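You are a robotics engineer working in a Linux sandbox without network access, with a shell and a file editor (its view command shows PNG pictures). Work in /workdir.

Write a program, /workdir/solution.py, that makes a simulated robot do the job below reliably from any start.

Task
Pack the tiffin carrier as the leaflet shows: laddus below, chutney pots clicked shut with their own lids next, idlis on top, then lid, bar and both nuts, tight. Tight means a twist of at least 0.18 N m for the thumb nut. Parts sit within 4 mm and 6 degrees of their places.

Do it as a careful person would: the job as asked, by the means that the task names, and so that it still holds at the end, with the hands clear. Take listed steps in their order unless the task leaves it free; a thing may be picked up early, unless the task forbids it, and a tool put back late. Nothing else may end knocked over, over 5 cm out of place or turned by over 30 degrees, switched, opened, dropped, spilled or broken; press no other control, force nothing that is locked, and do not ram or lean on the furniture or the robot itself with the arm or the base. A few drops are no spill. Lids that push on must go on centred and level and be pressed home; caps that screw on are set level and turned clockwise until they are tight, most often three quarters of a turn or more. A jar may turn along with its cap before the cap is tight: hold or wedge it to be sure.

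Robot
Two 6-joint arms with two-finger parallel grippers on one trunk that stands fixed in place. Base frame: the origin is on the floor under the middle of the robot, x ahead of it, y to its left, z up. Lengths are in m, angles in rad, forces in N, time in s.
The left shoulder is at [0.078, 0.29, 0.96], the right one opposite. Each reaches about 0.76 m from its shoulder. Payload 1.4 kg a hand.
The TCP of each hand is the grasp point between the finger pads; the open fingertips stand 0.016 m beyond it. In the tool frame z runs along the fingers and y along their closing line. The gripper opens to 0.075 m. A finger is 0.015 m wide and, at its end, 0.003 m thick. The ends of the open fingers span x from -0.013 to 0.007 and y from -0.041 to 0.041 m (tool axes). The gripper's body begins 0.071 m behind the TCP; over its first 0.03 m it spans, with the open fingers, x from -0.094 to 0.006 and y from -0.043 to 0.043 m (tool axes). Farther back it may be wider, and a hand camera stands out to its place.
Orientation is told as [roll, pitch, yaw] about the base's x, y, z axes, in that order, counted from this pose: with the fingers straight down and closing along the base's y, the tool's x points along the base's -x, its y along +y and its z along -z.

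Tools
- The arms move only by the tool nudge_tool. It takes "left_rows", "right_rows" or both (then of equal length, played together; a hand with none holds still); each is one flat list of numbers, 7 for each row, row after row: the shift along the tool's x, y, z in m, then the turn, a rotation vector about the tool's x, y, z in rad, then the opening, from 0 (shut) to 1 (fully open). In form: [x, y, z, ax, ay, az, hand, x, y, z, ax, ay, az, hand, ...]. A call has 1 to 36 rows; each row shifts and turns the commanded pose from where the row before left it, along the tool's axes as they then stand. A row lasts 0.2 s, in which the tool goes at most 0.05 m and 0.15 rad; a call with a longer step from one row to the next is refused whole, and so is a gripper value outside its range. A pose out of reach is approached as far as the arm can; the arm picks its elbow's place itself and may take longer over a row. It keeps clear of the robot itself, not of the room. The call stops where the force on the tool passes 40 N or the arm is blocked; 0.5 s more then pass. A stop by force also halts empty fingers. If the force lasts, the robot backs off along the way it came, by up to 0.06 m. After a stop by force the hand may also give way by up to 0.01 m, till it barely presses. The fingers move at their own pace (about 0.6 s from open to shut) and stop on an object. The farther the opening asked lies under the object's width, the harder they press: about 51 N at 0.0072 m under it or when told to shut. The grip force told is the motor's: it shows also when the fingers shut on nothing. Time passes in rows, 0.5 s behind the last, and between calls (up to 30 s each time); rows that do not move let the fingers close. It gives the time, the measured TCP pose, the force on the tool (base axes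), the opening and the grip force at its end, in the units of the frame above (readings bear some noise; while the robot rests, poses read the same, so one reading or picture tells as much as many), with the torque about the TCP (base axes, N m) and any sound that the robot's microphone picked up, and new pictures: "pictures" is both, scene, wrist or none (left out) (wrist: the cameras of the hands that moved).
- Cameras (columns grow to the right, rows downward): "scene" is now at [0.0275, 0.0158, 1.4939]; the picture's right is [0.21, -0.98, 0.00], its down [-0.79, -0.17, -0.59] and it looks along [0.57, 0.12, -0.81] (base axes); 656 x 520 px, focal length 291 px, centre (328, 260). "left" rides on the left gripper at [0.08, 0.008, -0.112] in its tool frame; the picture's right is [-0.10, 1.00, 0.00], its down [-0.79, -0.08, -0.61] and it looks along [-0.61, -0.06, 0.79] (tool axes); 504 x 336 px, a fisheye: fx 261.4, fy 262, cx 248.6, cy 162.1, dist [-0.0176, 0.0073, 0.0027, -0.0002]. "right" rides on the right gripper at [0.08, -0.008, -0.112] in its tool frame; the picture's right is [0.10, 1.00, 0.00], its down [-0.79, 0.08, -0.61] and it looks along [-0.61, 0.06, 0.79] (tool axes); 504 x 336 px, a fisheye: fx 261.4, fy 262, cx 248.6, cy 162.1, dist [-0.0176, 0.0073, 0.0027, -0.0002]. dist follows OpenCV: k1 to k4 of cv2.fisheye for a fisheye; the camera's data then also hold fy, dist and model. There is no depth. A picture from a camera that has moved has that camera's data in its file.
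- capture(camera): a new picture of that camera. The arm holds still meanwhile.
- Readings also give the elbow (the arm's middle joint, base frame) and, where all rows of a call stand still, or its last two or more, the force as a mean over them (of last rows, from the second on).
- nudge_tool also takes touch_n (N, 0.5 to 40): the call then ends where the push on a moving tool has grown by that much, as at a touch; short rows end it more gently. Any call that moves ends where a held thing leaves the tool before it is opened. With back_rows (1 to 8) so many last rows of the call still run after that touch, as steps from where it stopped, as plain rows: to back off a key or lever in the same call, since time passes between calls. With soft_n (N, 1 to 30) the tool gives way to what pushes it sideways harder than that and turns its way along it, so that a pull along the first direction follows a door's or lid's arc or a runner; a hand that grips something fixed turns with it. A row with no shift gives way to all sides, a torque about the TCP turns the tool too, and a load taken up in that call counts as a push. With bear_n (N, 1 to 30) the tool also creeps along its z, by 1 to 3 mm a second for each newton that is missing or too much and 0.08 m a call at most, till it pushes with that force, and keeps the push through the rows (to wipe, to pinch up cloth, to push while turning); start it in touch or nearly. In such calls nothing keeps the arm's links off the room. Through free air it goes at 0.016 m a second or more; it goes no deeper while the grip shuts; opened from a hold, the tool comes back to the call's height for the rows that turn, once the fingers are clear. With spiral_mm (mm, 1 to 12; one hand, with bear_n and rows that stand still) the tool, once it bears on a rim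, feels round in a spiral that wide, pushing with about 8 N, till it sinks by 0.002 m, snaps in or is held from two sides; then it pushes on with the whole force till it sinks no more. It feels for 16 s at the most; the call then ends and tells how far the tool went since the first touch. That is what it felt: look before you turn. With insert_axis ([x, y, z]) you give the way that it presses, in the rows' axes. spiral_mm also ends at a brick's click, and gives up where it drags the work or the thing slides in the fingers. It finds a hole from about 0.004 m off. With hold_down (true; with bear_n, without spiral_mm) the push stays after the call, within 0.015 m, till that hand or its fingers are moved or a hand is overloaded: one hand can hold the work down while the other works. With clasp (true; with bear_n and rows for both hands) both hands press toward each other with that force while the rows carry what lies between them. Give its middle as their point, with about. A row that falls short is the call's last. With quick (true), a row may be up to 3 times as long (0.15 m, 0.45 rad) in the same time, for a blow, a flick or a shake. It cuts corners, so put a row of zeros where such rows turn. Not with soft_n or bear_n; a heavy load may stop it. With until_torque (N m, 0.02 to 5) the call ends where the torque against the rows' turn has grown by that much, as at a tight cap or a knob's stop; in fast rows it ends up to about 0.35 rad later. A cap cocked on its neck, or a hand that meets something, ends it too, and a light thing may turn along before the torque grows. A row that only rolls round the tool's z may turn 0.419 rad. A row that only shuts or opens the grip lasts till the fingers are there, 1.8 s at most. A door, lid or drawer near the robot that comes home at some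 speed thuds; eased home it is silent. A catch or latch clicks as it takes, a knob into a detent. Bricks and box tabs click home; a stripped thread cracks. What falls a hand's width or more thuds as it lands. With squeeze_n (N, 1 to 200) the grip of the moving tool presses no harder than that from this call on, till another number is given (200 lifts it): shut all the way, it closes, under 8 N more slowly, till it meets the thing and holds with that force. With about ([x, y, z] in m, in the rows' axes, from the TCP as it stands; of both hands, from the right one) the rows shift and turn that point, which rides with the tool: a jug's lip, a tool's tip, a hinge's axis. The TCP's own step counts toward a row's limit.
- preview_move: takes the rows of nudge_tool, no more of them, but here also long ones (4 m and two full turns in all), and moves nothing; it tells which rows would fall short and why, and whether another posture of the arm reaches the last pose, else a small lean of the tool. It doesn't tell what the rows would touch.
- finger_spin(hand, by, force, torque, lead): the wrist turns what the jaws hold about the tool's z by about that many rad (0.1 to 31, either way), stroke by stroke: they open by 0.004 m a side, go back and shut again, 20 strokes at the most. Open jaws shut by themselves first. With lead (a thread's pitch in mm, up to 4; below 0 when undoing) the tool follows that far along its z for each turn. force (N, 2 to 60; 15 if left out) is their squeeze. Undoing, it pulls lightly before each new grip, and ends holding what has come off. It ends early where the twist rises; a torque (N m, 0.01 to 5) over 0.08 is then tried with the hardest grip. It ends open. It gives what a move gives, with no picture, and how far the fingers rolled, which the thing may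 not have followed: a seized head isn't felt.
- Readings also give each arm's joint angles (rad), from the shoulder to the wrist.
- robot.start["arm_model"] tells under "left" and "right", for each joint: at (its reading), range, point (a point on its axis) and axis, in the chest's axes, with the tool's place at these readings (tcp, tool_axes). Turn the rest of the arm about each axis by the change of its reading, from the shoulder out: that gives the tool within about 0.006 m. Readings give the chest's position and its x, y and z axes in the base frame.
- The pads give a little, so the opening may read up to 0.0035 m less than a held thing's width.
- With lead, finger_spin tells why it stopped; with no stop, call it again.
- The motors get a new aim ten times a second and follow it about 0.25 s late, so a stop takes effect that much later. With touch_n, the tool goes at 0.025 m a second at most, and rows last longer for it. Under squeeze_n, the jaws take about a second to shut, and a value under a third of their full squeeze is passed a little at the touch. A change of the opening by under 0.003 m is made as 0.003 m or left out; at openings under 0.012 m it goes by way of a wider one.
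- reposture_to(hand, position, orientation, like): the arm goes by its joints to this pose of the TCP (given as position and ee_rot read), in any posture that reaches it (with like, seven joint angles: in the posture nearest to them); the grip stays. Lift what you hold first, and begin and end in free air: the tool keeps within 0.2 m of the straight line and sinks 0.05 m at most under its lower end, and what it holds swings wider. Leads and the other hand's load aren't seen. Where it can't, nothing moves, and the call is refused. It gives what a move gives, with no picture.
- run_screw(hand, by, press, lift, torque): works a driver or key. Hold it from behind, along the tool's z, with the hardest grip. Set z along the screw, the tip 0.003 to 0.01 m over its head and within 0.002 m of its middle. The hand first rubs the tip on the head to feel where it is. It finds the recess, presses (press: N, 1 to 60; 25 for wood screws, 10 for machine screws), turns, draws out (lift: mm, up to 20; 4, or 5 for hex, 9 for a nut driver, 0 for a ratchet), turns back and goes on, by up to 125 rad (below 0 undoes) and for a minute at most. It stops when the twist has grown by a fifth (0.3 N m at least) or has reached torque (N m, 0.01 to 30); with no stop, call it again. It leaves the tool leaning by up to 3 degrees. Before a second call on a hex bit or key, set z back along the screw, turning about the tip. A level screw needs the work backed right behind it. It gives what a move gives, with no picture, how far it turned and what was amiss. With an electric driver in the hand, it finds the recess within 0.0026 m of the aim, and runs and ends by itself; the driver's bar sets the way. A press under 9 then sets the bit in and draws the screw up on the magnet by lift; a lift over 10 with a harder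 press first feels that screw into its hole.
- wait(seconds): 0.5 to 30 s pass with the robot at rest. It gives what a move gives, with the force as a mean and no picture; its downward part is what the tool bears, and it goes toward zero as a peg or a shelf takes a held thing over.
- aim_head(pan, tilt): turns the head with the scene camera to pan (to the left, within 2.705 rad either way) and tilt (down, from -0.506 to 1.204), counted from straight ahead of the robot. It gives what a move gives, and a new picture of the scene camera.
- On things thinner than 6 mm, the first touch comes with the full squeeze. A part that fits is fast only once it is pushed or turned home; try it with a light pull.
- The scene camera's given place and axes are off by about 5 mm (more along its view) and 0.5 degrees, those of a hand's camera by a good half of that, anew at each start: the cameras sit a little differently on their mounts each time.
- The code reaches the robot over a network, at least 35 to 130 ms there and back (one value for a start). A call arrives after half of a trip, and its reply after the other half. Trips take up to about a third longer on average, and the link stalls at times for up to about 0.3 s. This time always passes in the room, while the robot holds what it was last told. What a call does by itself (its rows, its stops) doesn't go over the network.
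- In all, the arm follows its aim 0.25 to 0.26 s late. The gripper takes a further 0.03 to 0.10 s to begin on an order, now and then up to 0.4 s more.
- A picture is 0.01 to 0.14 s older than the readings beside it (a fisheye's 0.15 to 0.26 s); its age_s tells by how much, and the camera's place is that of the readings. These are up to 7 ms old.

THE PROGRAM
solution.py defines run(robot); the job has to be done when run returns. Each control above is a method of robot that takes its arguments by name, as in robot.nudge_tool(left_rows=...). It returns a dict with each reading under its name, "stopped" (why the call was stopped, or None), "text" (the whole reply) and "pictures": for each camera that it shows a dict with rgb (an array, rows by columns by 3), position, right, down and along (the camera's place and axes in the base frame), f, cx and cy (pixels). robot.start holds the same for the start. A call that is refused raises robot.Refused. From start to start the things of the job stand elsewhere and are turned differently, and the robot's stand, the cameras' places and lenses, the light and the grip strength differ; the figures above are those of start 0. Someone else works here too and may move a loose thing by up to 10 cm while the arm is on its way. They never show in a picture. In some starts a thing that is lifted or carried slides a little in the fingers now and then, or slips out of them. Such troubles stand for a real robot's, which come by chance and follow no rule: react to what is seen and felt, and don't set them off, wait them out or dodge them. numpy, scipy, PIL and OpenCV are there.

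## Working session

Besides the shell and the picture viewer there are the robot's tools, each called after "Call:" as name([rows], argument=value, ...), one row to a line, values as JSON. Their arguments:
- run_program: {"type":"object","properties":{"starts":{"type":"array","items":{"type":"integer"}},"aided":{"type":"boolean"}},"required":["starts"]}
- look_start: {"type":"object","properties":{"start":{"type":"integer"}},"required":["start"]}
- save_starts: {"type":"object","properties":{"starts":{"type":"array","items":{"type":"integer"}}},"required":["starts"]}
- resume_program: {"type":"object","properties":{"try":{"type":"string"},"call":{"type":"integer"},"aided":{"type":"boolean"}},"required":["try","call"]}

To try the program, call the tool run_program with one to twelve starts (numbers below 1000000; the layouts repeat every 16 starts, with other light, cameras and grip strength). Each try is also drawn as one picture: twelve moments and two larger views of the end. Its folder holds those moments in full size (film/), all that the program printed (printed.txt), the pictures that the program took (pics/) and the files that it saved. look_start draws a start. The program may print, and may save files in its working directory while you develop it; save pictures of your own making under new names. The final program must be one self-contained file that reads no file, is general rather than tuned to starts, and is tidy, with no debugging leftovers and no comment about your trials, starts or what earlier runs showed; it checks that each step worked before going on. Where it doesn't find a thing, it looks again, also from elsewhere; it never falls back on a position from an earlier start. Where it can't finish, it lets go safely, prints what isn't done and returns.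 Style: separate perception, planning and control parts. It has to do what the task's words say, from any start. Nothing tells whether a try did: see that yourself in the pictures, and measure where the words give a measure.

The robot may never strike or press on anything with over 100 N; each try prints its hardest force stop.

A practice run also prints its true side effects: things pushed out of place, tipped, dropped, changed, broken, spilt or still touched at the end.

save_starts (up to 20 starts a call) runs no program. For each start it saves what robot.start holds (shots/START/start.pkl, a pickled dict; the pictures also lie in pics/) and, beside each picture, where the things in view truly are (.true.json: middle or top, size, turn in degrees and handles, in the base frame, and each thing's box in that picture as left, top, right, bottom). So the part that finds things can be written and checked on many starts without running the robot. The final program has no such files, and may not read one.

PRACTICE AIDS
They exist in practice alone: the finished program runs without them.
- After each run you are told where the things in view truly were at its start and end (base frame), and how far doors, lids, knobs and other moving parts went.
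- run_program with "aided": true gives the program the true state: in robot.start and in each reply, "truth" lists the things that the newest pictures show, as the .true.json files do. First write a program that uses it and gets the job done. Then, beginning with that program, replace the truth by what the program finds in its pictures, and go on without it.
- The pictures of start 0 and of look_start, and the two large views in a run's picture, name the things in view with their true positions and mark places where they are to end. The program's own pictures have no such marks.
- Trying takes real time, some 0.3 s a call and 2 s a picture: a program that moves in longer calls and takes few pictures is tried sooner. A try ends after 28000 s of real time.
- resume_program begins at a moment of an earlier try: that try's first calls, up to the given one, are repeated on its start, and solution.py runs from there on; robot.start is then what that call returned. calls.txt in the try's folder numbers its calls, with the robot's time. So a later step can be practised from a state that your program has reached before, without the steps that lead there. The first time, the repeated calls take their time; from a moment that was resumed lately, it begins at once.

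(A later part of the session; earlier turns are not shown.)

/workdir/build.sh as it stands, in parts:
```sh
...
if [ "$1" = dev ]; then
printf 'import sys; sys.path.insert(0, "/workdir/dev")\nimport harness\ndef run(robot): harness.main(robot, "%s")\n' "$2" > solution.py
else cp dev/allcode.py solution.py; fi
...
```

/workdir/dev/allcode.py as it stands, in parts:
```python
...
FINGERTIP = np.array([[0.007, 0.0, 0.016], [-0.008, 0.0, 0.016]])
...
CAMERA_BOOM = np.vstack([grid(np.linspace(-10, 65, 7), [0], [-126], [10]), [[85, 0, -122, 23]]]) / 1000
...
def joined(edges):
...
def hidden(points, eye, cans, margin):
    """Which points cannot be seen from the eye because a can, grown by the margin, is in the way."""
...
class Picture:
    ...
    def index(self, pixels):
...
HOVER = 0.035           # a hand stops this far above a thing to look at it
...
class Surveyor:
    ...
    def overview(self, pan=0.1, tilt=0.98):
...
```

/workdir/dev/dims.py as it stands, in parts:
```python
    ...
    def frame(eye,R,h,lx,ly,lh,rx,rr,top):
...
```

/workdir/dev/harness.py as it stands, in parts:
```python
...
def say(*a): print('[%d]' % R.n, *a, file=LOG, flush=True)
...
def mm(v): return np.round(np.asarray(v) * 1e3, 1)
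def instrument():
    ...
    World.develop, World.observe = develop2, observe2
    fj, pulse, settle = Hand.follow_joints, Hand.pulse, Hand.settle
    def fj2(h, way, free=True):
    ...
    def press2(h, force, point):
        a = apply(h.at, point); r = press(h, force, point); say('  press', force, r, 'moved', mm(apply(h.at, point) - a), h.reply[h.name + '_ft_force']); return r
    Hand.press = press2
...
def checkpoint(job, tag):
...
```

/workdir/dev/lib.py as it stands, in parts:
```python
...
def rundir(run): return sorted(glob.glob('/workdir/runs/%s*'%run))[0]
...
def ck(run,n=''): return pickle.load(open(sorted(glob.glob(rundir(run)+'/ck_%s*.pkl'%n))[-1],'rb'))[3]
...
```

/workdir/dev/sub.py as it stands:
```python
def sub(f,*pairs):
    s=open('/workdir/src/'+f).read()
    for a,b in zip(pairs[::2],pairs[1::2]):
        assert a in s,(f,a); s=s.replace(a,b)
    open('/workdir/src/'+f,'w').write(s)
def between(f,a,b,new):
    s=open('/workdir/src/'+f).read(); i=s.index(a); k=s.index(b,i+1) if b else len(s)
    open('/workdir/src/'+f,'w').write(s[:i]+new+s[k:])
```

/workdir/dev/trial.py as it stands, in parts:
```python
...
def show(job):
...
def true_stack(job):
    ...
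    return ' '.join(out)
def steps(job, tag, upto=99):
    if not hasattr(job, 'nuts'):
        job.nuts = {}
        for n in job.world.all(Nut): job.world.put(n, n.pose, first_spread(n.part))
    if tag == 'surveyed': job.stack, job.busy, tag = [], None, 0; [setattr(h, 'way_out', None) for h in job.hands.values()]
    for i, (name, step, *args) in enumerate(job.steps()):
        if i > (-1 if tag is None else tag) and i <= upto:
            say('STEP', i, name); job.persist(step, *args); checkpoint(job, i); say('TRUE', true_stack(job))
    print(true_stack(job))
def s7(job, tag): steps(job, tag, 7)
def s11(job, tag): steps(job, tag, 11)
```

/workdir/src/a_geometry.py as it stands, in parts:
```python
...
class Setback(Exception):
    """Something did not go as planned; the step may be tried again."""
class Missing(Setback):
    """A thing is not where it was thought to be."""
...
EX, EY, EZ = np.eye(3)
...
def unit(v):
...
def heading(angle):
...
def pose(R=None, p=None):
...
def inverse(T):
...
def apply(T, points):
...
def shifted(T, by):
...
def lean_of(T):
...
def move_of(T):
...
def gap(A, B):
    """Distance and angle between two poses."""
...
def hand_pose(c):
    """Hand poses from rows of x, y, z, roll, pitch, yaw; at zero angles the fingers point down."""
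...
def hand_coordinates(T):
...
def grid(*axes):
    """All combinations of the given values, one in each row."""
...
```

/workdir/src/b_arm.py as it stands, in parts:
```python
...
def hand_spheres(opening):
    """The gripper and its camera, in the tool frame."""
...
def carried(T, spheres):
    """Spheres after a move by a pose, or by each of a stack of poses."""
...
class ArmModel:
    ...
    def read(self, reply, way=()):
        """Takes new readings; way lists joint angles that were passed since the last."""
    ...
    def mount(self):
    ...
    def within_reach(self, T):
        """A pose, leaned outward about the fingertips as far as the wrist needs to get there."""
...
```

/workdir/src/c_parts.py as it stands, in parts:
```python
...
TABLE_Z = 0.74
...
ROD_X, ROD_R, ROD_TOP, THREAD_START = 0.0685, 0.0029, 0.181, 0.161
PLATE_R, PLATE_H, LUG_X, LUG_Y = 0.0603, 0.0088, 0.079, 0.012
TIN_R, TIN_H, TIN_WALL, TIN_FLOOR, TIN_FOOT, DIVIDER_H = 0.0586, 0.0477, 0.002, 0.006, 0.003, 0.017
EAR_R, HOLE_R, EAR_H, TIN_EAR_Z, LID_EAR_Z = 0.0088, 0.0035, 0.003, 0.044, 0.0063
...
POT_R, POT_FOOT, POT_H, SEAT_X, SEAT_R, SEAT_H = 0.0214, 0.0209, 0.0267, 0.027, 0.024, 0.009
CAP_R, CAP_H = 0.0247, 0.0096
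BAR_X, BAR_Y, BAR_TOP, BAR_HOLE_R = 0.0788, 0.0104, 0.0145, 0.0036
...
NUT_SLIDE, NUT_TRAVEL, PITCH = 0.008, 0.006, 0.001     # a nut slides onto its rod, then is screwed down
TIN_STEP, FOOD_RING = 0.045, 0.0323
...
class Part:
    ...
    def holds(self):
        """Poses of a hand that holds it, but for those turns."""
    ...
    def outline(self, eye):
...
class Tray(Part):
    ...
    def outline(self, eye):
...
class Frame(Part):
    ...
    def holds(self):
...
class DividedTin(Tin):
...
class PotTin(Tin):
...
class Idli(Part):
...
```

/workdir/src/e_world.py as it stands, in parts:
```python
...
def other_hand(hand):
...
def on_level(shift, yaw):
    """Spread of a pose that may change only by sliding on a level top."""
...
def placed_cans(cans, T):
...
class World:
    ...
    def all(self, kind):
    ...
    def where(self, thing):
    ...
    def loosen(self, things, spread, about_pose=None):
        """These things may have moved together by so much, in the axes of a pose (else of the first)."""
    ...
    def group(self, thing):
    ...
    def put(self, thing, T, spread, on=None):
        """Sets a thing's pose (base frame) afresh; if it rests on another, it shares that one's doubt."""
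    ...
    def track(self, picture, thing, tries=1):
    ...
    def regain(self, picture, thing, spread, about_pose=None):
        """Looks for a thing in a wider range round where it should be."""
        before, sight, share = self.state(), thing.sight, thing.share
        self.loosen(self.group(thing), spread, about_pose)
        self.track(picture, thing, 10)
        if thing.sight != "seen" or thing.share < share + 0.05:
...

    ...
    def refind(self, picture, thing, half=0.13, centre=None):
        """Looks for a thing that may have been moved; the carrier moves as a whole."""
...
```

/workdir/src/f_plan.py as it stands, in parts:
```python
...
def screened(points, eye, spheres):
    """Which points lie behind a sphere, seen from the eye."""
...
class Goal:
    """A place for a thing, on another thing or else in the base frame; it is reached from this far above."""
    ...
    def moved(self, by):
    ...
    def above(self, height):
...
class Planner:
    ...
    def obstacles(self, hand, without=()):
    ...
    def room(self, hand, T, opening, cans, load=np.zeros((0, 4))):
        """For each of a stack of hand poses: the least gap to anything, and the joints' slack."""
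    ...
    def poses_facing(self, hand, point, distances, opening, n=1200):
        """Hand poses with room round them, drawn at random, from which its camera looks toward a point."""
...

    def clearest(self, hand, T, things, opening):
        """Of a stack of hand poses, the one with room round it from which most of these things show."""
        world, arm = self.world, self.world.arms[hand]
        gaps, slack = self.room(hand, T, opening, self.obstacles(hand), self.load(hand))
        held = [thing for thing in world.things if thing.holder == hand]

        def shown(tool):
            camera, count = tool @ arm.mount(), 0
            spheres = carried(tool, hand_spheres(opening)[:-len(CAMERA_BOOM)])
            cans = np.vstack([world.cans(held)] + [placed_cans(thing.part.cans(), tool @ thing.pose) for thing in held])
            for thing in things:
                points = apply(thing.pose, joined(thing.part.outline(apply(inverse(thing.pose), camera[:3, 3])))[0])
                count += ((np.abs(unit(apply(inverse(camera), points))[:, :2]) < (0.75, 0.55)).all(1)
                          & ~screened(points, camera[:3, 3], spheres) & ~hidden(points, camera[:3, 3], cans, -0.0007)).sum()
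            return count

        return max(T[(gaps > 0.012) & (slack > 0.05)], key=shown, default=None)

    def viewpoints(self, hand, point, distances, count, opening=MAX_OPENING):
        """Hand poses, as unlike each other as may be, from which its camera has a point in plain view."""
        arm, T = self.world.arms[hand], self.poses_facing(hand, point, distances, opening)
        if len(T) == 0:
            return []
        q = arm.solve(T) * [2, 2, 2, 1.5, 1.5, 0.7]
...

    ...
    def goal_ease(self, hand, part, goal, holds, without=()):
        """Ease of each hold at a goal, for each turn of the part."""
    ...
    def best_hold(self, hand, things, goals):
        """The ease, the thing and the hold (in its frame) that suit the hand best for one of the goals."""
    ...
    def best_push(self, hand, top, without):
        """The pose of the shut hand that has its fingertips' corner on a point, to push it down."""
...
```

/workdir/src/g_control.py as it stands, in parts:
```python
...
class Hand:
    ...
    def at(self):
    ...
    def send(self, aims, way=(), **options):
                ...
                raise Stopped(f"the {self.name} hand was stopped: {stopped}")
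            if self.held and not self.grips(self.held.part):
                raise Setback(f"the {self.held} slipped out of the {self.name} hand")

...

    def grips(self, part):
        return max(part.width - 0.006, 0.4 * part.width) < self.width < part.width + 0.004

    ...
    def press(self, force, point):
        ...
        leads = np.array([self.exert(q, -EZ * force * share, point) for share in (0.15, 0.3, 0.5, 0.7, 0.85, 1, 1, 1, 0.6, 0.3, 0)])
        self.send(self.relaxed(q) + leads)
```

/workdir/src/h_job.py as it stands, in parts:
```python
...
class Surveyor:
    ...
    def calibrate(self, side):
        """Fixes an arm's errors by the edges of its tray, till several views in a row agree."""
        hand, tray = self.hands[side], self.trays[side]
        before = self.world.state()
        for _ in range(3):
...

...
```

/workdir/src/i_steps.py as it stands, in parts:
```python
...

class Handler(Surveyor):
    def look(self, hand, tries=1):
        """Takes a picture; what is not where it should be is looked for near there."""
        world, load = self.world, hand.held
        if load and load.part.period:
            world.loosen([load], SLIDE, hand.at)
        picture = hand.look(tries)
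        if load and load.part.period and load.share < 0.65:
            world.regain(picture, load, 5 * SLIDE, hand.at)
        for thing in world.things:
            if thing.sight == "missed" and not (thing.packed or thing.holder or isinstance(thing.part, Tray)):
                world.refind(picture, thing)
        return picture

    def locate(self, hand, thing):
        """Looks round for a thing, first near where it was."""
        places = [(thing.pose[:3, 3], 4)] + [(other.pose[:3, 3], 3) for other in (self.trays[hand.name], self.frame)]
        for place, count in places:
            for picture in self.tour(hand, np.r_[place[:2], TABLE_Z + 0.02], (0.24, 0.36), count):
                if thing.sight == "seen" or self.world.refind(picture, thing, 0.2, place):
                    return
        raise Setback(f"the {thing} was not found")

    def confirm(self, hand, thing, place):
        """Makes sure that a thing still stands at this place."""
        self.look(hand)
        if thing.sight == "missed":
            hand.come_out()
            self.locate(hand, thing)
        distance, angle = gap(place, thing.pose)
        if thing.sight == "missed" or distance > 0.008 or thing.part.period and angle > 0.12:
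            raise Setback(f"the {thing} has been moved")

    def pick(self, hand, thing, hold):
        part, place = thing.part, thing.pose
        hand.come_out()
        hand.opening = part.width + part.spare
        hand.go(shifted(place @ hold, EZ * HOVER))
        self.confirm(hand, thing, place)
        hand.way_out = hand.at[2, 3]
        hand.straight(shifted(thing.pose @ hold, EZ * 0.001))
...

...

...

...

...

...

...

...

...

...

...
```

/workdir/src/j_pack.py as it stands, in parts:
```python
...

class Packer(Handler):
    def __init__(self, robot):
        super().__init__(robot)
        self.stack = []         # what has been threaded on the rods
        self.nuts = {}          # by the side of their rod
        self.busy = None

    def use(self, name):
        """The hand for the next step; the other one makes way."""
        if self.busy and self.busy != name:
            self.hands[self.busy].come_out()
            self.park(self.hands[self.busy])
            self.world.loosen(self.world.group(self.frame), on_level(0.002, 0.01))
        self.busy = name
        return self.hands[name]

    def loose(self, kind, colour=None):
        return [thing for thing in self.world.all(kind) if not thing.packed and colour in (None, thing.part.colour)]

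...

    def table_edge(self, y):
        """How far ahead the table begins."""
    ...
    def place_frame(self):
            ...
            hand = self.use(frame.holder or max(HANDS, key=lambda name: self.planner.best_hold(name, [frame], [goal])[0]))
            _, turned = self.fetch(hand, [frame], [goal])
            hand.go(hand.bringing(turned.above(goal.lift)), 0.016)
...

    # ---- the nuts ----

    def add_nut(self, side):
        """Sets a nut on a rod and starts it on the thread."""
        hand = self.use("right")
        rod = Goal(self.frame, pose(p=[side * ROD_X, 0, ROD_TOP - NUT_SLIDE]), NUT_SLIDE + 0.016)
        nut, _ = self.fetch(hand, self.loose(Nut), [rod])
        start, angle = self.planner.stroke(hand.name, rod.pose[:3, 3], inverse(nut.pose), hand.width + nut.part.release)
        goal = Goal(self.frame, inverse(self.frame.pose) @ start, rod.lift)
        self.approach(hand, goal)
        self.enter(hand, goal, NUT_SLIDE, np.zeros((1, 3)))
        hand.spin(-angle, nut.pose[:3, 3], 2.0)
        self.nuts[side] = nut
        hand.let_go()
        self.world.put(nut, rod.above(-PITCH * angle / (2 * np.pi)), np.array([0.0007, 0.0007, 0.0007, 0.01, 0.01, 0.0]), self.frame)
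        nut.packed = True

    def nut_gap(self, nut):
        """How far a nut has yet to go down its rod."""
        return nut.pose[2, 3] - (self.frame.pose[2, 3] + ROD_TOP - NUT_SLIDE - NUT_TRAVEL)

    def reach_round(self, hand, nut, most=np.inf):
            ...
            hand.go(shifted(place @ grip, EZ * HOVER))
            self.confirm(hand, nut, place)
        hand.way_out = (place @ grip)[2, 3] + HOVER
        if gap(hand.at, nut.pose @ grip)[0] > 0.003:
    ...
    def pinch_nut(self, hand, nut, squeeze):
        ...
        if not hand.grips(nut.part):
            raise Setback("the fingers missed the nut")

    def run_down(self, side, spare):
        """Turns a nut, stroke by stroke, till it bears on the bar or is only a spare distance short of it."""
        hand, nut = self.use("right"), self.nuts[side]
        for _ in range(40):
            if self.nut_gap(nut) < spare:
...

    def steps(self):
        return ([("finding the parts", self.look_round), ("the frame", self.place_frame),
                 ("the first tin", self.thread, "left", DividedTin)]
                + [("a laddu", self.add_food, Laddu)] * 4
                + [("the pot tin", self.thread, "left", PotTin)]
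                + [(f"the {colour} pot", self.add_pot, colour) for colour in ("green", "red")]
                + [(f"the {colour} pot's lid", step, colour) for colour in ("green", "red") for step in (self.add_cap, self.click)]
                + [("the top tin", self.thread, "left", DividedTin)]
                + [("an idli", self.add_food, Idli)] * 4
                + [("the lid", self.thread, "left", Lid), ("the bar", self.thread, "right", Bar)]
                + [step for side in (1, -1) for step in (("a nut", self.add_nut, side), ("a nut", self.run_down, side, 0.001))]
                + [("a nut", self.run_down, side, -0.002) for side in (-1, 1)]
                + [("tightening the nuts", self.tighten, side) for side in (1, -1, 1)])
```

```bash
cd /workdir && cat > /tmp/e.py <<'E'
import sys; sys.path.insert(0,'/workdir/dev')
from sub import *
sub('e_world.py','''        self.loosen(self.group(thing), spread, about_pose)
        self.track(picture, thing, 10)''','''        self.loosen([thing], spread, about_pose)
        self.track(picture, thing, 10)''')
sub('g_control.py','if self.held and not self.grips(self.held.part):','if self.has_lost_load():',
'''    def grips(self, part):''','''    def has_lost_load(self):
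        return bool(self.held) and self.width < 0.4 * self.held.part.width

    def grips(self, part):''',
'''        self.send(self.relaxed(q) + leads)

''','''        self.send(self.relaxed(q) + leads)
''')
between('i_steps.py','class Handler(Surveyor):',None,'''class Handler(Surveyor):
    def __init__(self, robot):
        super().__init__(robot)
        self.busy = self.hands["right"]     # the hand that is at work
        self.goal = None                    # of what it carries

    def use(self, name):
        """The hand for the next step; the other one makes way."""
        if self.busy.name != name:
            self.busy.come_out()
            self.park(self.busy)
            self.world.loosen(self.world.group(self.frame), on_level(0.002, 0.01))
        self.busy = self.hands[name]
        return self.busy

    # ---- keeping track ----

    def look(self, hand, tries=1):
        """Takes a picture; what is not where it should be is looked for near there."""
        world, load = self.world, hand.held
        if load and load.part.period:
            world.loosen([load], SLIDE, hand.at)
        picture = hand.look(tries)
        if load and load.share < 0.65:
            world.regain(picture, load, 5 * SLIDE, hand.at)
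        for thing in world.things:
            if thing.sight == "missed" and not (thing.packed or thing.holder or isinstance(thing.part, Tray)):
                world.refind(picture, thing)
        return picture

    def locate(self, hand, thing):
        """Looks round for a thing, first near where it was."""
        places = [(thing.pose[:3, 3], 4)] + [(other.pose[:3, 3], 3) for other in (self.trays[hand.name], self.frame)]
        for place, count in places:
            for picture in self.tour(hand, place + 0.02 * EZ, (0.22, 0.36), count):
                if thing.sight == "seen" or self.world.refind(picture, thing, 0.2, place):
                    return
        raise Missing(thing)

    def confirm(self, hand, thing, place):
        """Makes sure that a thing still stands at this place."""
        self.look(hand)
        distance, angle = gap(place, thing.pose)
        if thing.sight == "missed":
            raise Missing(thing)
        if distance > 0.008 or thing.part.period and angle > 0.12:
            raise Setback(f"the {thing} has been moved")

    def carrier(self):
        return [thing for thing in self.world.things if thing.packed and not thing.covered]

    def hover(self, hand, place, seen=False):
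        """Goes to a pose over the carrier, which place() works out, and makes sure that the carrier is there."""
        hand.come_out()
        hand.go(place(), 0.02 if hand.held else 0.028)
        self.look(hand, 2)
        wide = [thing for thing in self.carrier() if thing.part.radius > 0.05]
        if not (seen or any(thing.sight == "seen" for thing in wide)):
            self.locate(hand, max(wide, key=lambda thing: thing.pose[2, 3]))
            hand.go(place(), 0.02)
            self.look(hand, 2)
        hand.way_out = hand.at[2, 3]

    # ---- picking up and putting down ----

    def pick(self, hand, thing, hold, lift):
        place = thing.pose
        hand.come_out()
        hand.opening = thing.opening
        hand.go(shifted(place @ hold, EZ * (lift if thing.packed and not thing.part.period else HOVER)))
        self.confirm(hand, thing, place)
        hand.way_out = hand.at[2, 3]
        hand.straight(shifted(thing.pose @ hold, EZ * 0.001))
        hand.settle(thing.pose @ hold, FAIR, tries=6)
        self.confirm(hand, thing, place)
        if thing.packed:
            hand.way_out = hand.at[2, 3] + lift
        hand.shut_on(thing, hold)
        hand.come_out()
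        self.look(hand, 2)

    def fetch(self, hand, things, goals):
        """Picks up one of these things, unless the hand has one; gives it and its goal."""
        if not hand.held:
            self.pick(hand, *self.planner.best_hold(hand.name, things, goals)[1:], goals[0].lift)
        self.goal = self.planner.best_goal(hand.name, hand.held, goals)
        return hand.held, self.goal

    def approach(self, hand, goal):
        """Carries a thing to above its goal; with a wide one, by way of a pose from which the carrier shows."""
        def place():
            return hand.bringing(goal.above(goal.lift))

        seen = False
        if hand.held.part.radius > 0.05:
            shifts = [r * heading(a) + z * EZ for r, z in ((0.05, 0.005), (0.08, 0.01)) for a in np.arange(12) * np.pi / 6]
            view = self.planner.clearest(hand.name, np.array([shifted(place(), by) for by in shifts]), self.carrier(), hand.width)
            if view is not None:
                hand.go(view, 0.02)
                self.look(hand, 2)
                seen = any(thing.sight == "seen" for thing in self.carrier())
        self.hover(hand, place, seen)
        hand.settle(place(), ROUGH, hand.held.pose[:3, 3], 4)

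    def height(self, thing, goal, points=np.zeros((1, 3))):
        """How high the highest of these points of a thing stands over its place at the goal."""
        return (apply(inverse(goal.pose) @ self.world.where(thing), points) - points)[..., 2].max()

    def enter(self, hand, goal, mouth, holes):
        """Brings the holes of a held part over the rods' tips, which it meets this high over its goal."""
        thing = hand.held
        point, tolerance = apply(thing.pose, holes.mean(0)), CLOSE if thing.part.period else CENTRED
        for x, y in SEARCH:
            aim = goal.moved(pose(p=[x, y, 0]))
            hand.straight(hand.bringing(aim.above(mouth + 0.004)))
            self.look(hand)
            hand.dip_through(hand.bringing(aim.above(mouth)), 0.0035, 0.0085, tolerance, point)
            self.look(hand)
            if self.height(thing, goal, holes) < mouth - 0.004:
                return
            hand.dip(-0.012, point)
        raise Setback(f"the {thing} does not go onto the rods")

    def lower(self, hand, goal, tolerance, overshoot):
        """Takes a held thing straight down to its goal."""
        thing = hand.held
        hand.straight(hand.bringing(goal.above(0.007)), free=False)
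        self.look(hand)
        hand.settle(hand.bringing(goal.above(0.006)), tolerance, thing.pose[:3, 3], 8)
        hand.straight(hand.bringing(goal.above(-overshoot)), 0.004, free=False)

    def leave(self, hand, goal, spread, drop=0.004):
        """Lets go of a thing that is no higher than this over its goal, and looks where it has come to rest."""
        thing = hand.held
        if self.height(thing, goal) > drop:
            raise Setback(f"the {thing} does not go all the way down")
        hand.let_go()
        self.world.put(thing, goal.pose, spread, goal.base)
        self.world.loosen(self.world.group(self.frame), on_level(0.0005, 0.004))
        hand.come_out()
        picture = self.look(hand, 2)
        if thing.share < 0.6:
            self.world.regain(picture, thing, 2.5 * spread)
        if thing.sight != "seen":
            self.locate(hand, thing)

    def approve(self, thing, goal):
        """Counts a thing as packed for good, if it sits at its goal."""
        off = move_of(inverse(goal.pose) @ thing.pose)
        if np.hypot(*off[:2]) > 0.004 or abs(off[2]) > 0.003 or np.hypot(*off[3:5]) > 0.08:
            raise Setback(f"the {thing} does not sit right")
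        thing.done = True

    def set_down(self, hand, goal):
        """Sets what the hand holds on the table or a tray."""
        thing = hand.held
        hand.go(hand.bringing(goal.above(goal.lift)), 0.016)
        self.look(hand, 2)
        hand.way_out = hand.at[2, 3] + 0.02
        self.lower(hand, goal, ROUGH, 0.002)
        hand.let_go()
        self.world.set_down(thing)
        hand.come_out()
        self.locate(hand, thing)

    def put_back(self, hand):
        self.goal = None
        self.set_down(hand, self.planner.best_goal(hand.name, hand.held, [Goal(None, hand.held.home, HOVER)]))

    # ---- setbacks ----

    def recover(self, setback, let_go):
        """Gets the hands into the open, finds again what has gone missing, and puts a load back if told to."""
        hand, goal, missing = self.busy, self.goal, getattr(setback, "thing", None)
        if hand.has_lost_load():
            missing = hand.held
            if goal and goal.base and np.hypot(*(self.world.where(missing) - goal.pose)[:2, 3]) < 0.015:
                self.world.put(missing, goal.pose, np.array([0.003, 0.003, 0.003, 0.03, 0.03, 0.0]), goal.base)
            else:
                self.world.set_down(missing)
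        for each in self.hands.values():
            each.come_out()
        if missing and not missing.holder:
            self.locate(hand, missing)
        elif hand.held and let_go:
            self.put_back(hand)

    def persist(self, step, *arguments, tries=7):
        """Does a step, and tries it again after setbacks; every other time with a fresh hold."""
        setback = None
        for attempt in range(tries):
            try:
                if setback:
                    self.recover(setback, attempt % 2 == 0)
                return step(*arguments)
            except Setback as latest:
                print(latest)
                setback = latest
        raise setback

    def withdraw(self):
        """Puts back what a hand still holds, and parks both hands."""
        self.recover(None, True)
        for hand in (self.busy, self.hands[other_hand(self.busy.name)]):
            hand.opening = max(hand.opening, hand.width)
            self.park(hand)
''')
between('j_pack.py','class Packer(Handler):','    def table_edge','''class Packer(Handler):
    def __init__(self, robot):
        super().__init__(robot)
        self.stack = []         # what has been threaded on the rods
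        self.nuts = {}          # by the side of their rod

    def to_do(self, kind, colour=None):
        """The things of a kind that are yet to be packed; one that lies amiss in the carrier comes first."""
        things = [thing for thing in self.world.all(kind) if not thing.done and colour in (None, thing.part.colour)]
        return [thing for thing in things if thing.packed] or things

    def sort_tins(self):
        self.planner.unknown_top = TABLE_Z
        tins = sorted(self.world.all(Tin), key=lambda tin: -self.seat_votes.get(tin, 0.0))
        for tin in tins:
            tin.part = PotTin() if tin is tins[0] else DividedTin()

''')
between('j_pack.py','            _, turned = self.fetch(hand, [frame], [goal])','    # ---- the nuts ----','''            self.set_down(hand, self.fetch(hand, [frame], [goal])[1])
        raise Setback("the frame does not stay where it is put")

    def thread(self, name, kind):
        """Puts a tin, the lid or the bar on the rods, down onto what is there."""
        hand, things = self.use(name), self.to_do(kind)
        part = things[0].part
        z = PLATE_H + TIN_STEP * min(len(self.stack), 3) + (LID_EAR_Z if kind is Bar else 0.0)
        mouth, holes = ROD_TOP - part.hole - z, grid([-ROD_X, ROD_X], [0], [part.hole])
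        thing, goal = self.fetch(hand, things, [Goal(self.frame, pose(p=EZ * z), mouth + 0.014)])
        self.approach(hand, goal)
        self.enter(hand, goal, mouth, holes)
        self.lower(hand, goal, FAIR, 0.003)
        for covered in self.carrier():
            covered.covered = not covered.part.period
        hand.way_out, off_the_rods = max(hand.at[2, 3] + 0.03, TABLE_Z + ROD_TOP + 0.01), hand.way_out
        try:
            self.leave(hand, goal, np.array([0.001, 0.001, 0.0015, 0.015, 0.015, 0.012]))
        finally:
            if hand.held:
                hand.way_out = off_the_rods
        self.approve(thing, goal)
        self.stack.append(thing)

    def add_food(self, kind):
        """Puts a laddu or an idli into the free quarter of the top tin that is hardest to reach."""
        hand, tin, things = self.use("right"), self.stack[-1], self.to_do(kind)
        part = things[0].part
        taken = [apply(inverse(tin.pose), thing.pose[:3, 3]) for thing in self.world.all(kind) if thing.done]
        places = [place for place in FOOD_RING * heading((np.arange(4) + 0.5) * np.pi / 2)
                  if not any((np.sign(place[:2]) == np.sign(other[:2])).all() for other in taken)]
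        quarters = [[Goal(tin, pose(p=place + EZ * (TIN_FLOOR + drop)), TIN_H + 0.004, 0.5 * drop)
                     for drop in (0.002, 0.005)] for place in places]
        goals = min(quarters, key=lambda goals: self.planner.goal_ease(hand.name, part, goals[1], part.holds(), things).max())
        thing, goal = self.fetch(hand, things, goals)
        self.approach(hand, goal)
        self.lower(hand, goal, LOOSE, 0.0)
        hand.settle(hand.bringing(goal.pose), LOOSE, thing.pose[:3, 3], 3)
        drop = goal.offset[2, 3] - TIN_FLOOR
        rest = goal.moved(pose(p=-EZ * drop))
        self.leave(hand, rest, np.array([0.003, 0.003, 0.001, 0.0, 0.0, 0.0]), drop + 0.003)
        self.approve(thing, rest)

    def add_pot(self, colour):
        hand, tin = self.use("right"), self.stack[-1]
        side = np.sign(tin.pose[1, 0]) * (1 if colour == "green" else -1)
        goals = [Goal(tin, pose(p=[side * SEAT_X, 0, TIN_FLOOR]), TIN_H + 0.008)]
        pot, goal = self.fetch(hand, self.to_do(Pot, colour), goals)
        self.approach(hand, goal)
        self.lower(hand, goal, FAIR, 0.002)
        self.leave(hand, goal, np.array([0.001, 0.001, 0.001, 0.01, 0.01, 0.0]), 0.002)
        self.approve(pot, goal)

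    def close_pot(self, colour):
        """Sets a pot's own lid on it, and presses it till it clicks."""
        hand, (cap,) = self.use("right"), self.to_do(Cap, colour)
        pot = next(pot for pot in self.world.all(Pot) if pot.part.colour == colour)
        if not (hand.clicked and cap.packed):
            hand.clicked = False
            self.set_cap(hand, cap, pot)
            self.click(hand, cap, pot)
        if not hand.clicked:
            raise Setback(f"the {cap} did not click")
        cap.done = True

    def set_cap(self, hand, cap, pot):
        _, goal = self.fetch(hand, [cap], [Goal(pot, pose(p=EZ * (POT_H - CAP_SKIRT)), 0.045)])
        if pot.covered:
            pot.covered = False
            self.world.loosen([pot], on_level(0.0015, 0.0))
        self.approach(hand, goal)
        hand.straight(hand.bringing(goal.above(CAP_SKIRT + 0.004)))
        self.look(hand)
        hand.dip_through(hand.bringing(goal.above(CAP_SKIRT)), 0.0025, 0.0025, CENTRED, cap.pose[:3, 3])
        pot.covered = True
        self.leave(hand, goal, np.array([0.001, 0.001, 0.002, 0.03, 0.03, 0.0]), CAP_SKIRT + 0.003)

    def click(self, hand, cap, pot):
        """Presses on the middle of a pot's lid with the shut fingers, harder each time."""
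        if lean_of(cap.pose) > 0.12:
            raise Setback(f"the {cap} lies askew")
        push = inverse(cap.pose) @ self.planner.best_push(hand.name, apply(cap.pose, EZ * CAP_H), [pot, cap])
        hand.opening = 0.0
        self.hover(hand, lambda: shifted(cap.pose @ push, 0.025 * EZ))
        hand.straight(shifted(cap.pose @ push, 0.004 * EZ))
        hand.settle(shifted(cap.pose @ push, 0.003 * EZ), LOOSE, FINGERTIP[0], 5)
        hand.straight(shifted(cap.pose @ push, -0.002 * EZ), 0.004, free=False)
        for force in (12, 20, 26, 32, 36):
            if not hand.clicked:
                hand.press(force, FINGERTIP[0])
        hand.come_out()
        self.world.loosen([cap], np.array([0.0005, 0.0005, 0.002, 0.02, 0.02, 0.0]))
        self.look(hand, 2)

''')
between('j_pack.py','    def add_nut(self, side):','    def nut_gap','''    def add_nut(self, side):
        """Sets a nut on a rod and starts it on the thread."""
        hand = self.use("right")
        rod = Goal(self.frame, pose(p=[side * ROD_X, 0, ROD_TOP - NUT_SLIDE]), NUT_SLIDE + 0.016)
        nut, _ = self.fetch(hand, self.to_do(Nut), [rod])
        start, angle = self.planner.stroke(hand.name, rod.pose[:3, 3], inverse(nut.pose), hand.width + nut.part.release)
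        goal = Goal(self.frame, inverse(self.frame.pose) @ start, rod.lift)
        self.approach(hand, goal)
        self.enter(hand, goal, NUT_SLIDE, np.zeros((1, 3)))
        self.nuts[side] = nut
        try:
            hand.spin(-angle, nut.pose[:3, 3], 2.0)
        finally:
            hand.let_go()
            self.world.put(nut, rod.above(-PITCH * angle / (2 * np.pi)), np.array([0.0007] * 3 + [0.01, 0.01, 0.0]), self.frame)
            nut.done = True

''')
sub('j_pack.py','''            hand.come_out()
            hand.go(shifted(place @ grip, EZ * HOVER))
            self.confirm(hand, nut, place)
        hand.way_out = (place @ grip)[2, 3] + HOVER
''','''            self.hover(hand, lambda: shifted(nut.pose @ grip, EZ * HOVER))
''','''        self.confirm(hand, nut, place)
        hand.settle(nut.pose @ grip''','''        self.look(hand)
        hand.settle(nut.pose @ grip''',
'''        hand, nut = self.use("right"), self.nuts[side]
        for _ in range(40):''','''        if side not in self.nuts or not self.nuts[side].done:
            self.add_nut(side)
        hand, nut = self.use("right"), self.nuts[side]
        for _ in range(40):''',
'''            raise Setback("the fingers missed the nut")''','''            raise Missing(nut)''')
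between('j_pack.py','    def steps(self):',None,'''    def steps(self):
        """What is to be done, in the order of the leaflet: a name, a method and its arguments."""
        colours = ("green", "red")
        return ([("finding the trays and the frame", self.find_layout)]
                + [(f"finding the parts on the {side}", self.survey, side) for side in ("right", "left")]
                + [("telling the tins apart", self.sort_tins), ("setting the frame ready", self.place_frame),
                   ("the bottom tin", self.thread, "left", DividedTin)]
                + [(f"laddu {count}", self.add_food, Laddu) for count in range(1, 5)]
                + [("the pot tin", self.thread, "left", PotTin)]
                + [(f"the {colour} pot", self.add_pot, colour) for colour in colours]
                + [(f"the {colour} pot's lid", self.close_pot, colour) for colour in colours]
                + [("the top tin", self.thread, "left", DividedTin)]
                + [(f"idli {count}", self.add_food, Idli) for count in range(1, 5)]
                + [("the lid", self.thread, "left", Lid), ("the bar", self.thread, "right", Bar)]
                + [("putting on a nut", self.run_down, side, 0.001) for side in (1, -1)]
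                + [("running a nut down", self.run_down, side, -0.002) for side in (-1, 1)]
                + [("tightening a nut", self.tighten, side) for side in (1, -1, 1)])


def run(robot):
    packer = Packer(robot)
    steps = packer.steps()
    try:
        while steps:
            packer.persist(*steps[0][1:])
            steps.pop(0)
        print("the tiffin carrier is packed")
    except Setback:
        print("not done: " + ", ".join(name for name, *_ in steps))
    finally:
        try:
            packer.persist(packer.withdraw, tries=3)
        except Setback:
            print("the hands could not be parked")
''')
sub('c_parts.py','CAP_R, CAP_H = 0.0247, 0.0096','CAP_R, CAP_H, CAP_SKIRT = 0.0247, 0.0096, 0.004')
sub('h_job.py','''        hand, tray = self.hands[side], self.trays[side]
        self.calibrate(side)''','''        hand, tray = self.hands[side], self.trays[side]
        self.calibrate(side)''')
E
python /tmp/e.py; grep -n "def lean_of" -A3 src/a_geometry.py; cat build.sh
```

```text
101:def lean_of(T):
102-    return float(np.arccos(np.clip(T[2, 2], -1, 1)))
103-
104-
#!/bin/sh
# dev build: ./build.sh dev NAME  (NAME = function in dev/trial.py) ; final: ./build.sh
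cd /workdir
cat src/[a-z]_*.py > dev/allcode.py
if [ "$1" = dev ]; then
printf 'import sys; sys.path.insert(0, "/workdir/dev")\nimport harness\ndef run(robot): harness.main(robot, "%s")\n' "$2" > solution.py
else cp dev/allcode.py solution.py; fi
python3 -m pyflakes dev/allcode.py 2>/dev/null || python3 -m py_compile dev/allcode.py
```

```bash
cd /workdir && cat > /tmp/e.py <<'E'
import sys; sys.path.insert(0,'/workdir/dev')
from sub import *
sub('j_pack.py','''        hand.way_out, off_the_rods = max(hand.at[2, 3] + 0.03, TABLE_Z + ROD_TOP + 0.01), hand.way_out
        try:
            self.leave(hand, goal, np.array([0.001, 0.001, 0.0015, 0.015, 0.015, 0.012]))
        finally:
            if hand.held:
                hand.way_out = off_the_rods
''','''        self.leave(hand, goal, np.array([0.001, 0.001, 0.0015, 0.015, 0.015, 0.012]))
''')
sub('i_steps.py','''            hand.opening = max(hand.opening, hand.width)
''','',
'''        """Looks round for a thing, first near where it was."""
''','''        """Looks round for a thing, first from where it would show best if it had stayed put."""
        views = self.planner.poses_facing(hand.name, thing.pose[:3, 3], (0.17, 0.27), hand.opening)
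        view = self.planner.clearest(hand.name, views[:30], [thing], hand.opening)
        if view is not None:
            hand.go(view)
            self.look(hand, 3)
            if thing.sight == "seen":
                return
''')
between('f_plan.py','    def clearest(','    def viewpoints(','''    def clearest(self, hand, T, things, opening):
        """Of a stack of hand poses, the one with room round it from which most of these things show."""
        world, arm = self.world, self.world.arms[hand]
        if len(T) == 0:
            return None
        gaps, slack = self.room(hand, T, opening, self.obstacles(hand), self.load(hand))
        held = [thing for thing in world.things if thing.holder == hand]
        standing = world.cans(held + [thing for thing in things if not thing.part.period])

        def shown(tool):
            camera, count = tool @ arm.mount(), 0
            spheres = carried(tool, hand_spheres(opening)[:-len(CAMERA_BOOM)])
            cans = np.vstack([standing] + [placed_cans(thing.part.cans(), tool @ thing.pose) for thing in held])
            for thing in things:
                points = apply(thing.pose, joined(thing.part.outline(apply(inverse(thing.pose), camera[:3, 3])))[0])
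                count += ((np.abs(unit(apply(inverse(camera), points))[:, :2]) < (0.75, 0.55)).all(1)
                          & ~screened(points, camera[:3, 3], spheres)
                          & ~hidden(points + 0.001 * EZ, camera[:3, 3], cans, -0.0007)).sum()
            return count

        return max(T[(gaps > 0.012) & (slack > 0.05)], key=shown, default=None)

''')
s=open('/workdir/dev/harness.py').read()
s=s.replace("a = apply(h.at, point); r = press(h, force, point); say('  press', force, r,","a = apply(h.at, point); r = press(h, force, point); say('  press', force, h.clicked,")
s=s.replace("    Hand.follow_joints, Hand.pulse","""    leave, approve, locate, dip = Handler.leave, Handler.approve, Handler.locate, Hand.dip_through
    def leave2(j, hand, goal, *a):
        say('  LEAVE', hand.held, mm(move_of(inverse(goal.pose) @ j.world.where(hand.held)))); leave(j, hand, goal, *a)
    def approve2(j, thing, goal):
        say('  APPROVE', thing, mm(move_of(inverse(goal.pose) @ thing.pose)), '%.2f' % thing.share); approve(j, thing, goal)
    def locate2(j, hand, thing):
        say('  LOCATE', thing); locate(j, hand, thing)
    Handler.leave, Handler.approve, Handler.locate = leave2, approve2, locate2
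    Hand.follow_joints, Hand.pulse""")
open('/workdir/dev/harness.py','w').write(s)
s=open('/workdir/dev/trial.py').read()
s=s[:s.index('def steps')]+'''def steps(job, tag, upto=99):
    try:
        for i, (name, step, *args) in enumerate(job.steps()):
            if i > (-1 if tag is None else tag) and i <= upto:
                say('STEP', i, name); job.persist(step, *args); checkpoint(job, i); say('TRUE', true_stack(job))
        if upto == 99: print('ALL DONE')
    except Setback: print('GAVE UP at', name)
    if upto == 99: job.persist(job.withdraw, tries=3); job.overview()
    print(true_stack(job))
'''
open('/workdir/dev/trial.py','w').write(s)
E
python /tmp/e.py; ./build.sh dev steps; python - <<'E'
exec(open('/workdir/dev/lib.py').read())
import time
j=ck('017_start3','0441'); w=j.world
for t in w.things: t.done=t.packed
t=[t for t in w.all(Idli) if t.packed][0]; print(w.arms['right'].kin.shoulder)
t0=time.time(); v=j.planner.poses_facing('right',t.pose[:3,3],(.17,.27),.045); print(len(v),time.time()-t0); print(hand_coordinates(j.planner.clearest('right',v[:30],[t],.045)),time.time()-t0)
for run,n in (('017_start3','0415'),('017_start4','0386'),('017_start5','04'),('017_start2','03'),('017_start7','03'),('017_start8','03')):
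    f=[f for f in sorted(glob.glob(rundir(run)+'/ck_*')) if pickle.load(open(f,'rb'))[2]==14][0]; j=pickle.load(open(f,'rb'))[3]; tin=j.stack[-1]; part=Idli()
    print(run,[ [round(1e3*j.planner.goal_ease('right',part,Goal(tin,pose(p=pl+EZ*(TIN_FLOOR+d)),TIN_H+.004,0),part.holds()).max(),1) for d in (.002,.005)] for pl in FOOD_RING*heading((np.arange(4)+.5)*np.pi/2)])
T=hand_pose([.404,-.062,.924,0,0,-.7]); a=w.arms['right']; print(a.slack(T),a.slack(a.within_reach(T)),gap(T,a.within_reach(T)))
E
```

```text
[ 0.06 -0.3   0.96]
317 0.07402968406677246
[ 0.34 -0.07  0.96  0.39 -0.22  0.1 ] 0.11785626411437988
017_start3 [[np.float64(-2.6), np.float64(-2.6)], [np.float64(-2.2), np.float64(-2.1)], [np.float64(-0.9), np.float64(-0.9)], [np.float64(-1.1), np.float64(-0.8)]]
017_start4 [[np.float64(-1.7), np.float64(-1.7)], [np.float64(-1.7), np.float64(-1.7)], [np.float64(-0.9), np.float64(-1.0)], [np.float64(-1.3), np.float64(-1.3)]]
017_start5 [[np.float64(-1.2), np.float64(-1.2)], [np.float64(-1.1), np.float64(-1.1)], [np.float64(-1.5), np.float64(-1.5)], [np.float64(-1.2), np.float64(-1.8)]]
017_start2 [[np.float64(-1.7), np.float64(-1.7)], [np.float64(-1.1), np.float64(-1.1)], [np.float64(-1.1), np.float64(-1.3)], [np.float64(-1.0), np.float64(-1.0)]]
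017_start7 [[np.float64(-0.9), np.float64(-0.9)], [np.float64(-1.2), np.float64(-2.3)], [np.float64(-1.3), np.float64(-1.9)], [np.float64(-1.4), np.float64(-1.4)]]
017_start8 [[np.float64(-1.7), np.float64(-1.7)], [np.float64(-1.0), np.float64(-1.0)], [np.float64(-1.4), np.float64(-0.7)], [np.float64(-0.9), np.float64(-0.9)]]
0.17222552212142617 0.17222552212142617 (0.0, 0.0)
```

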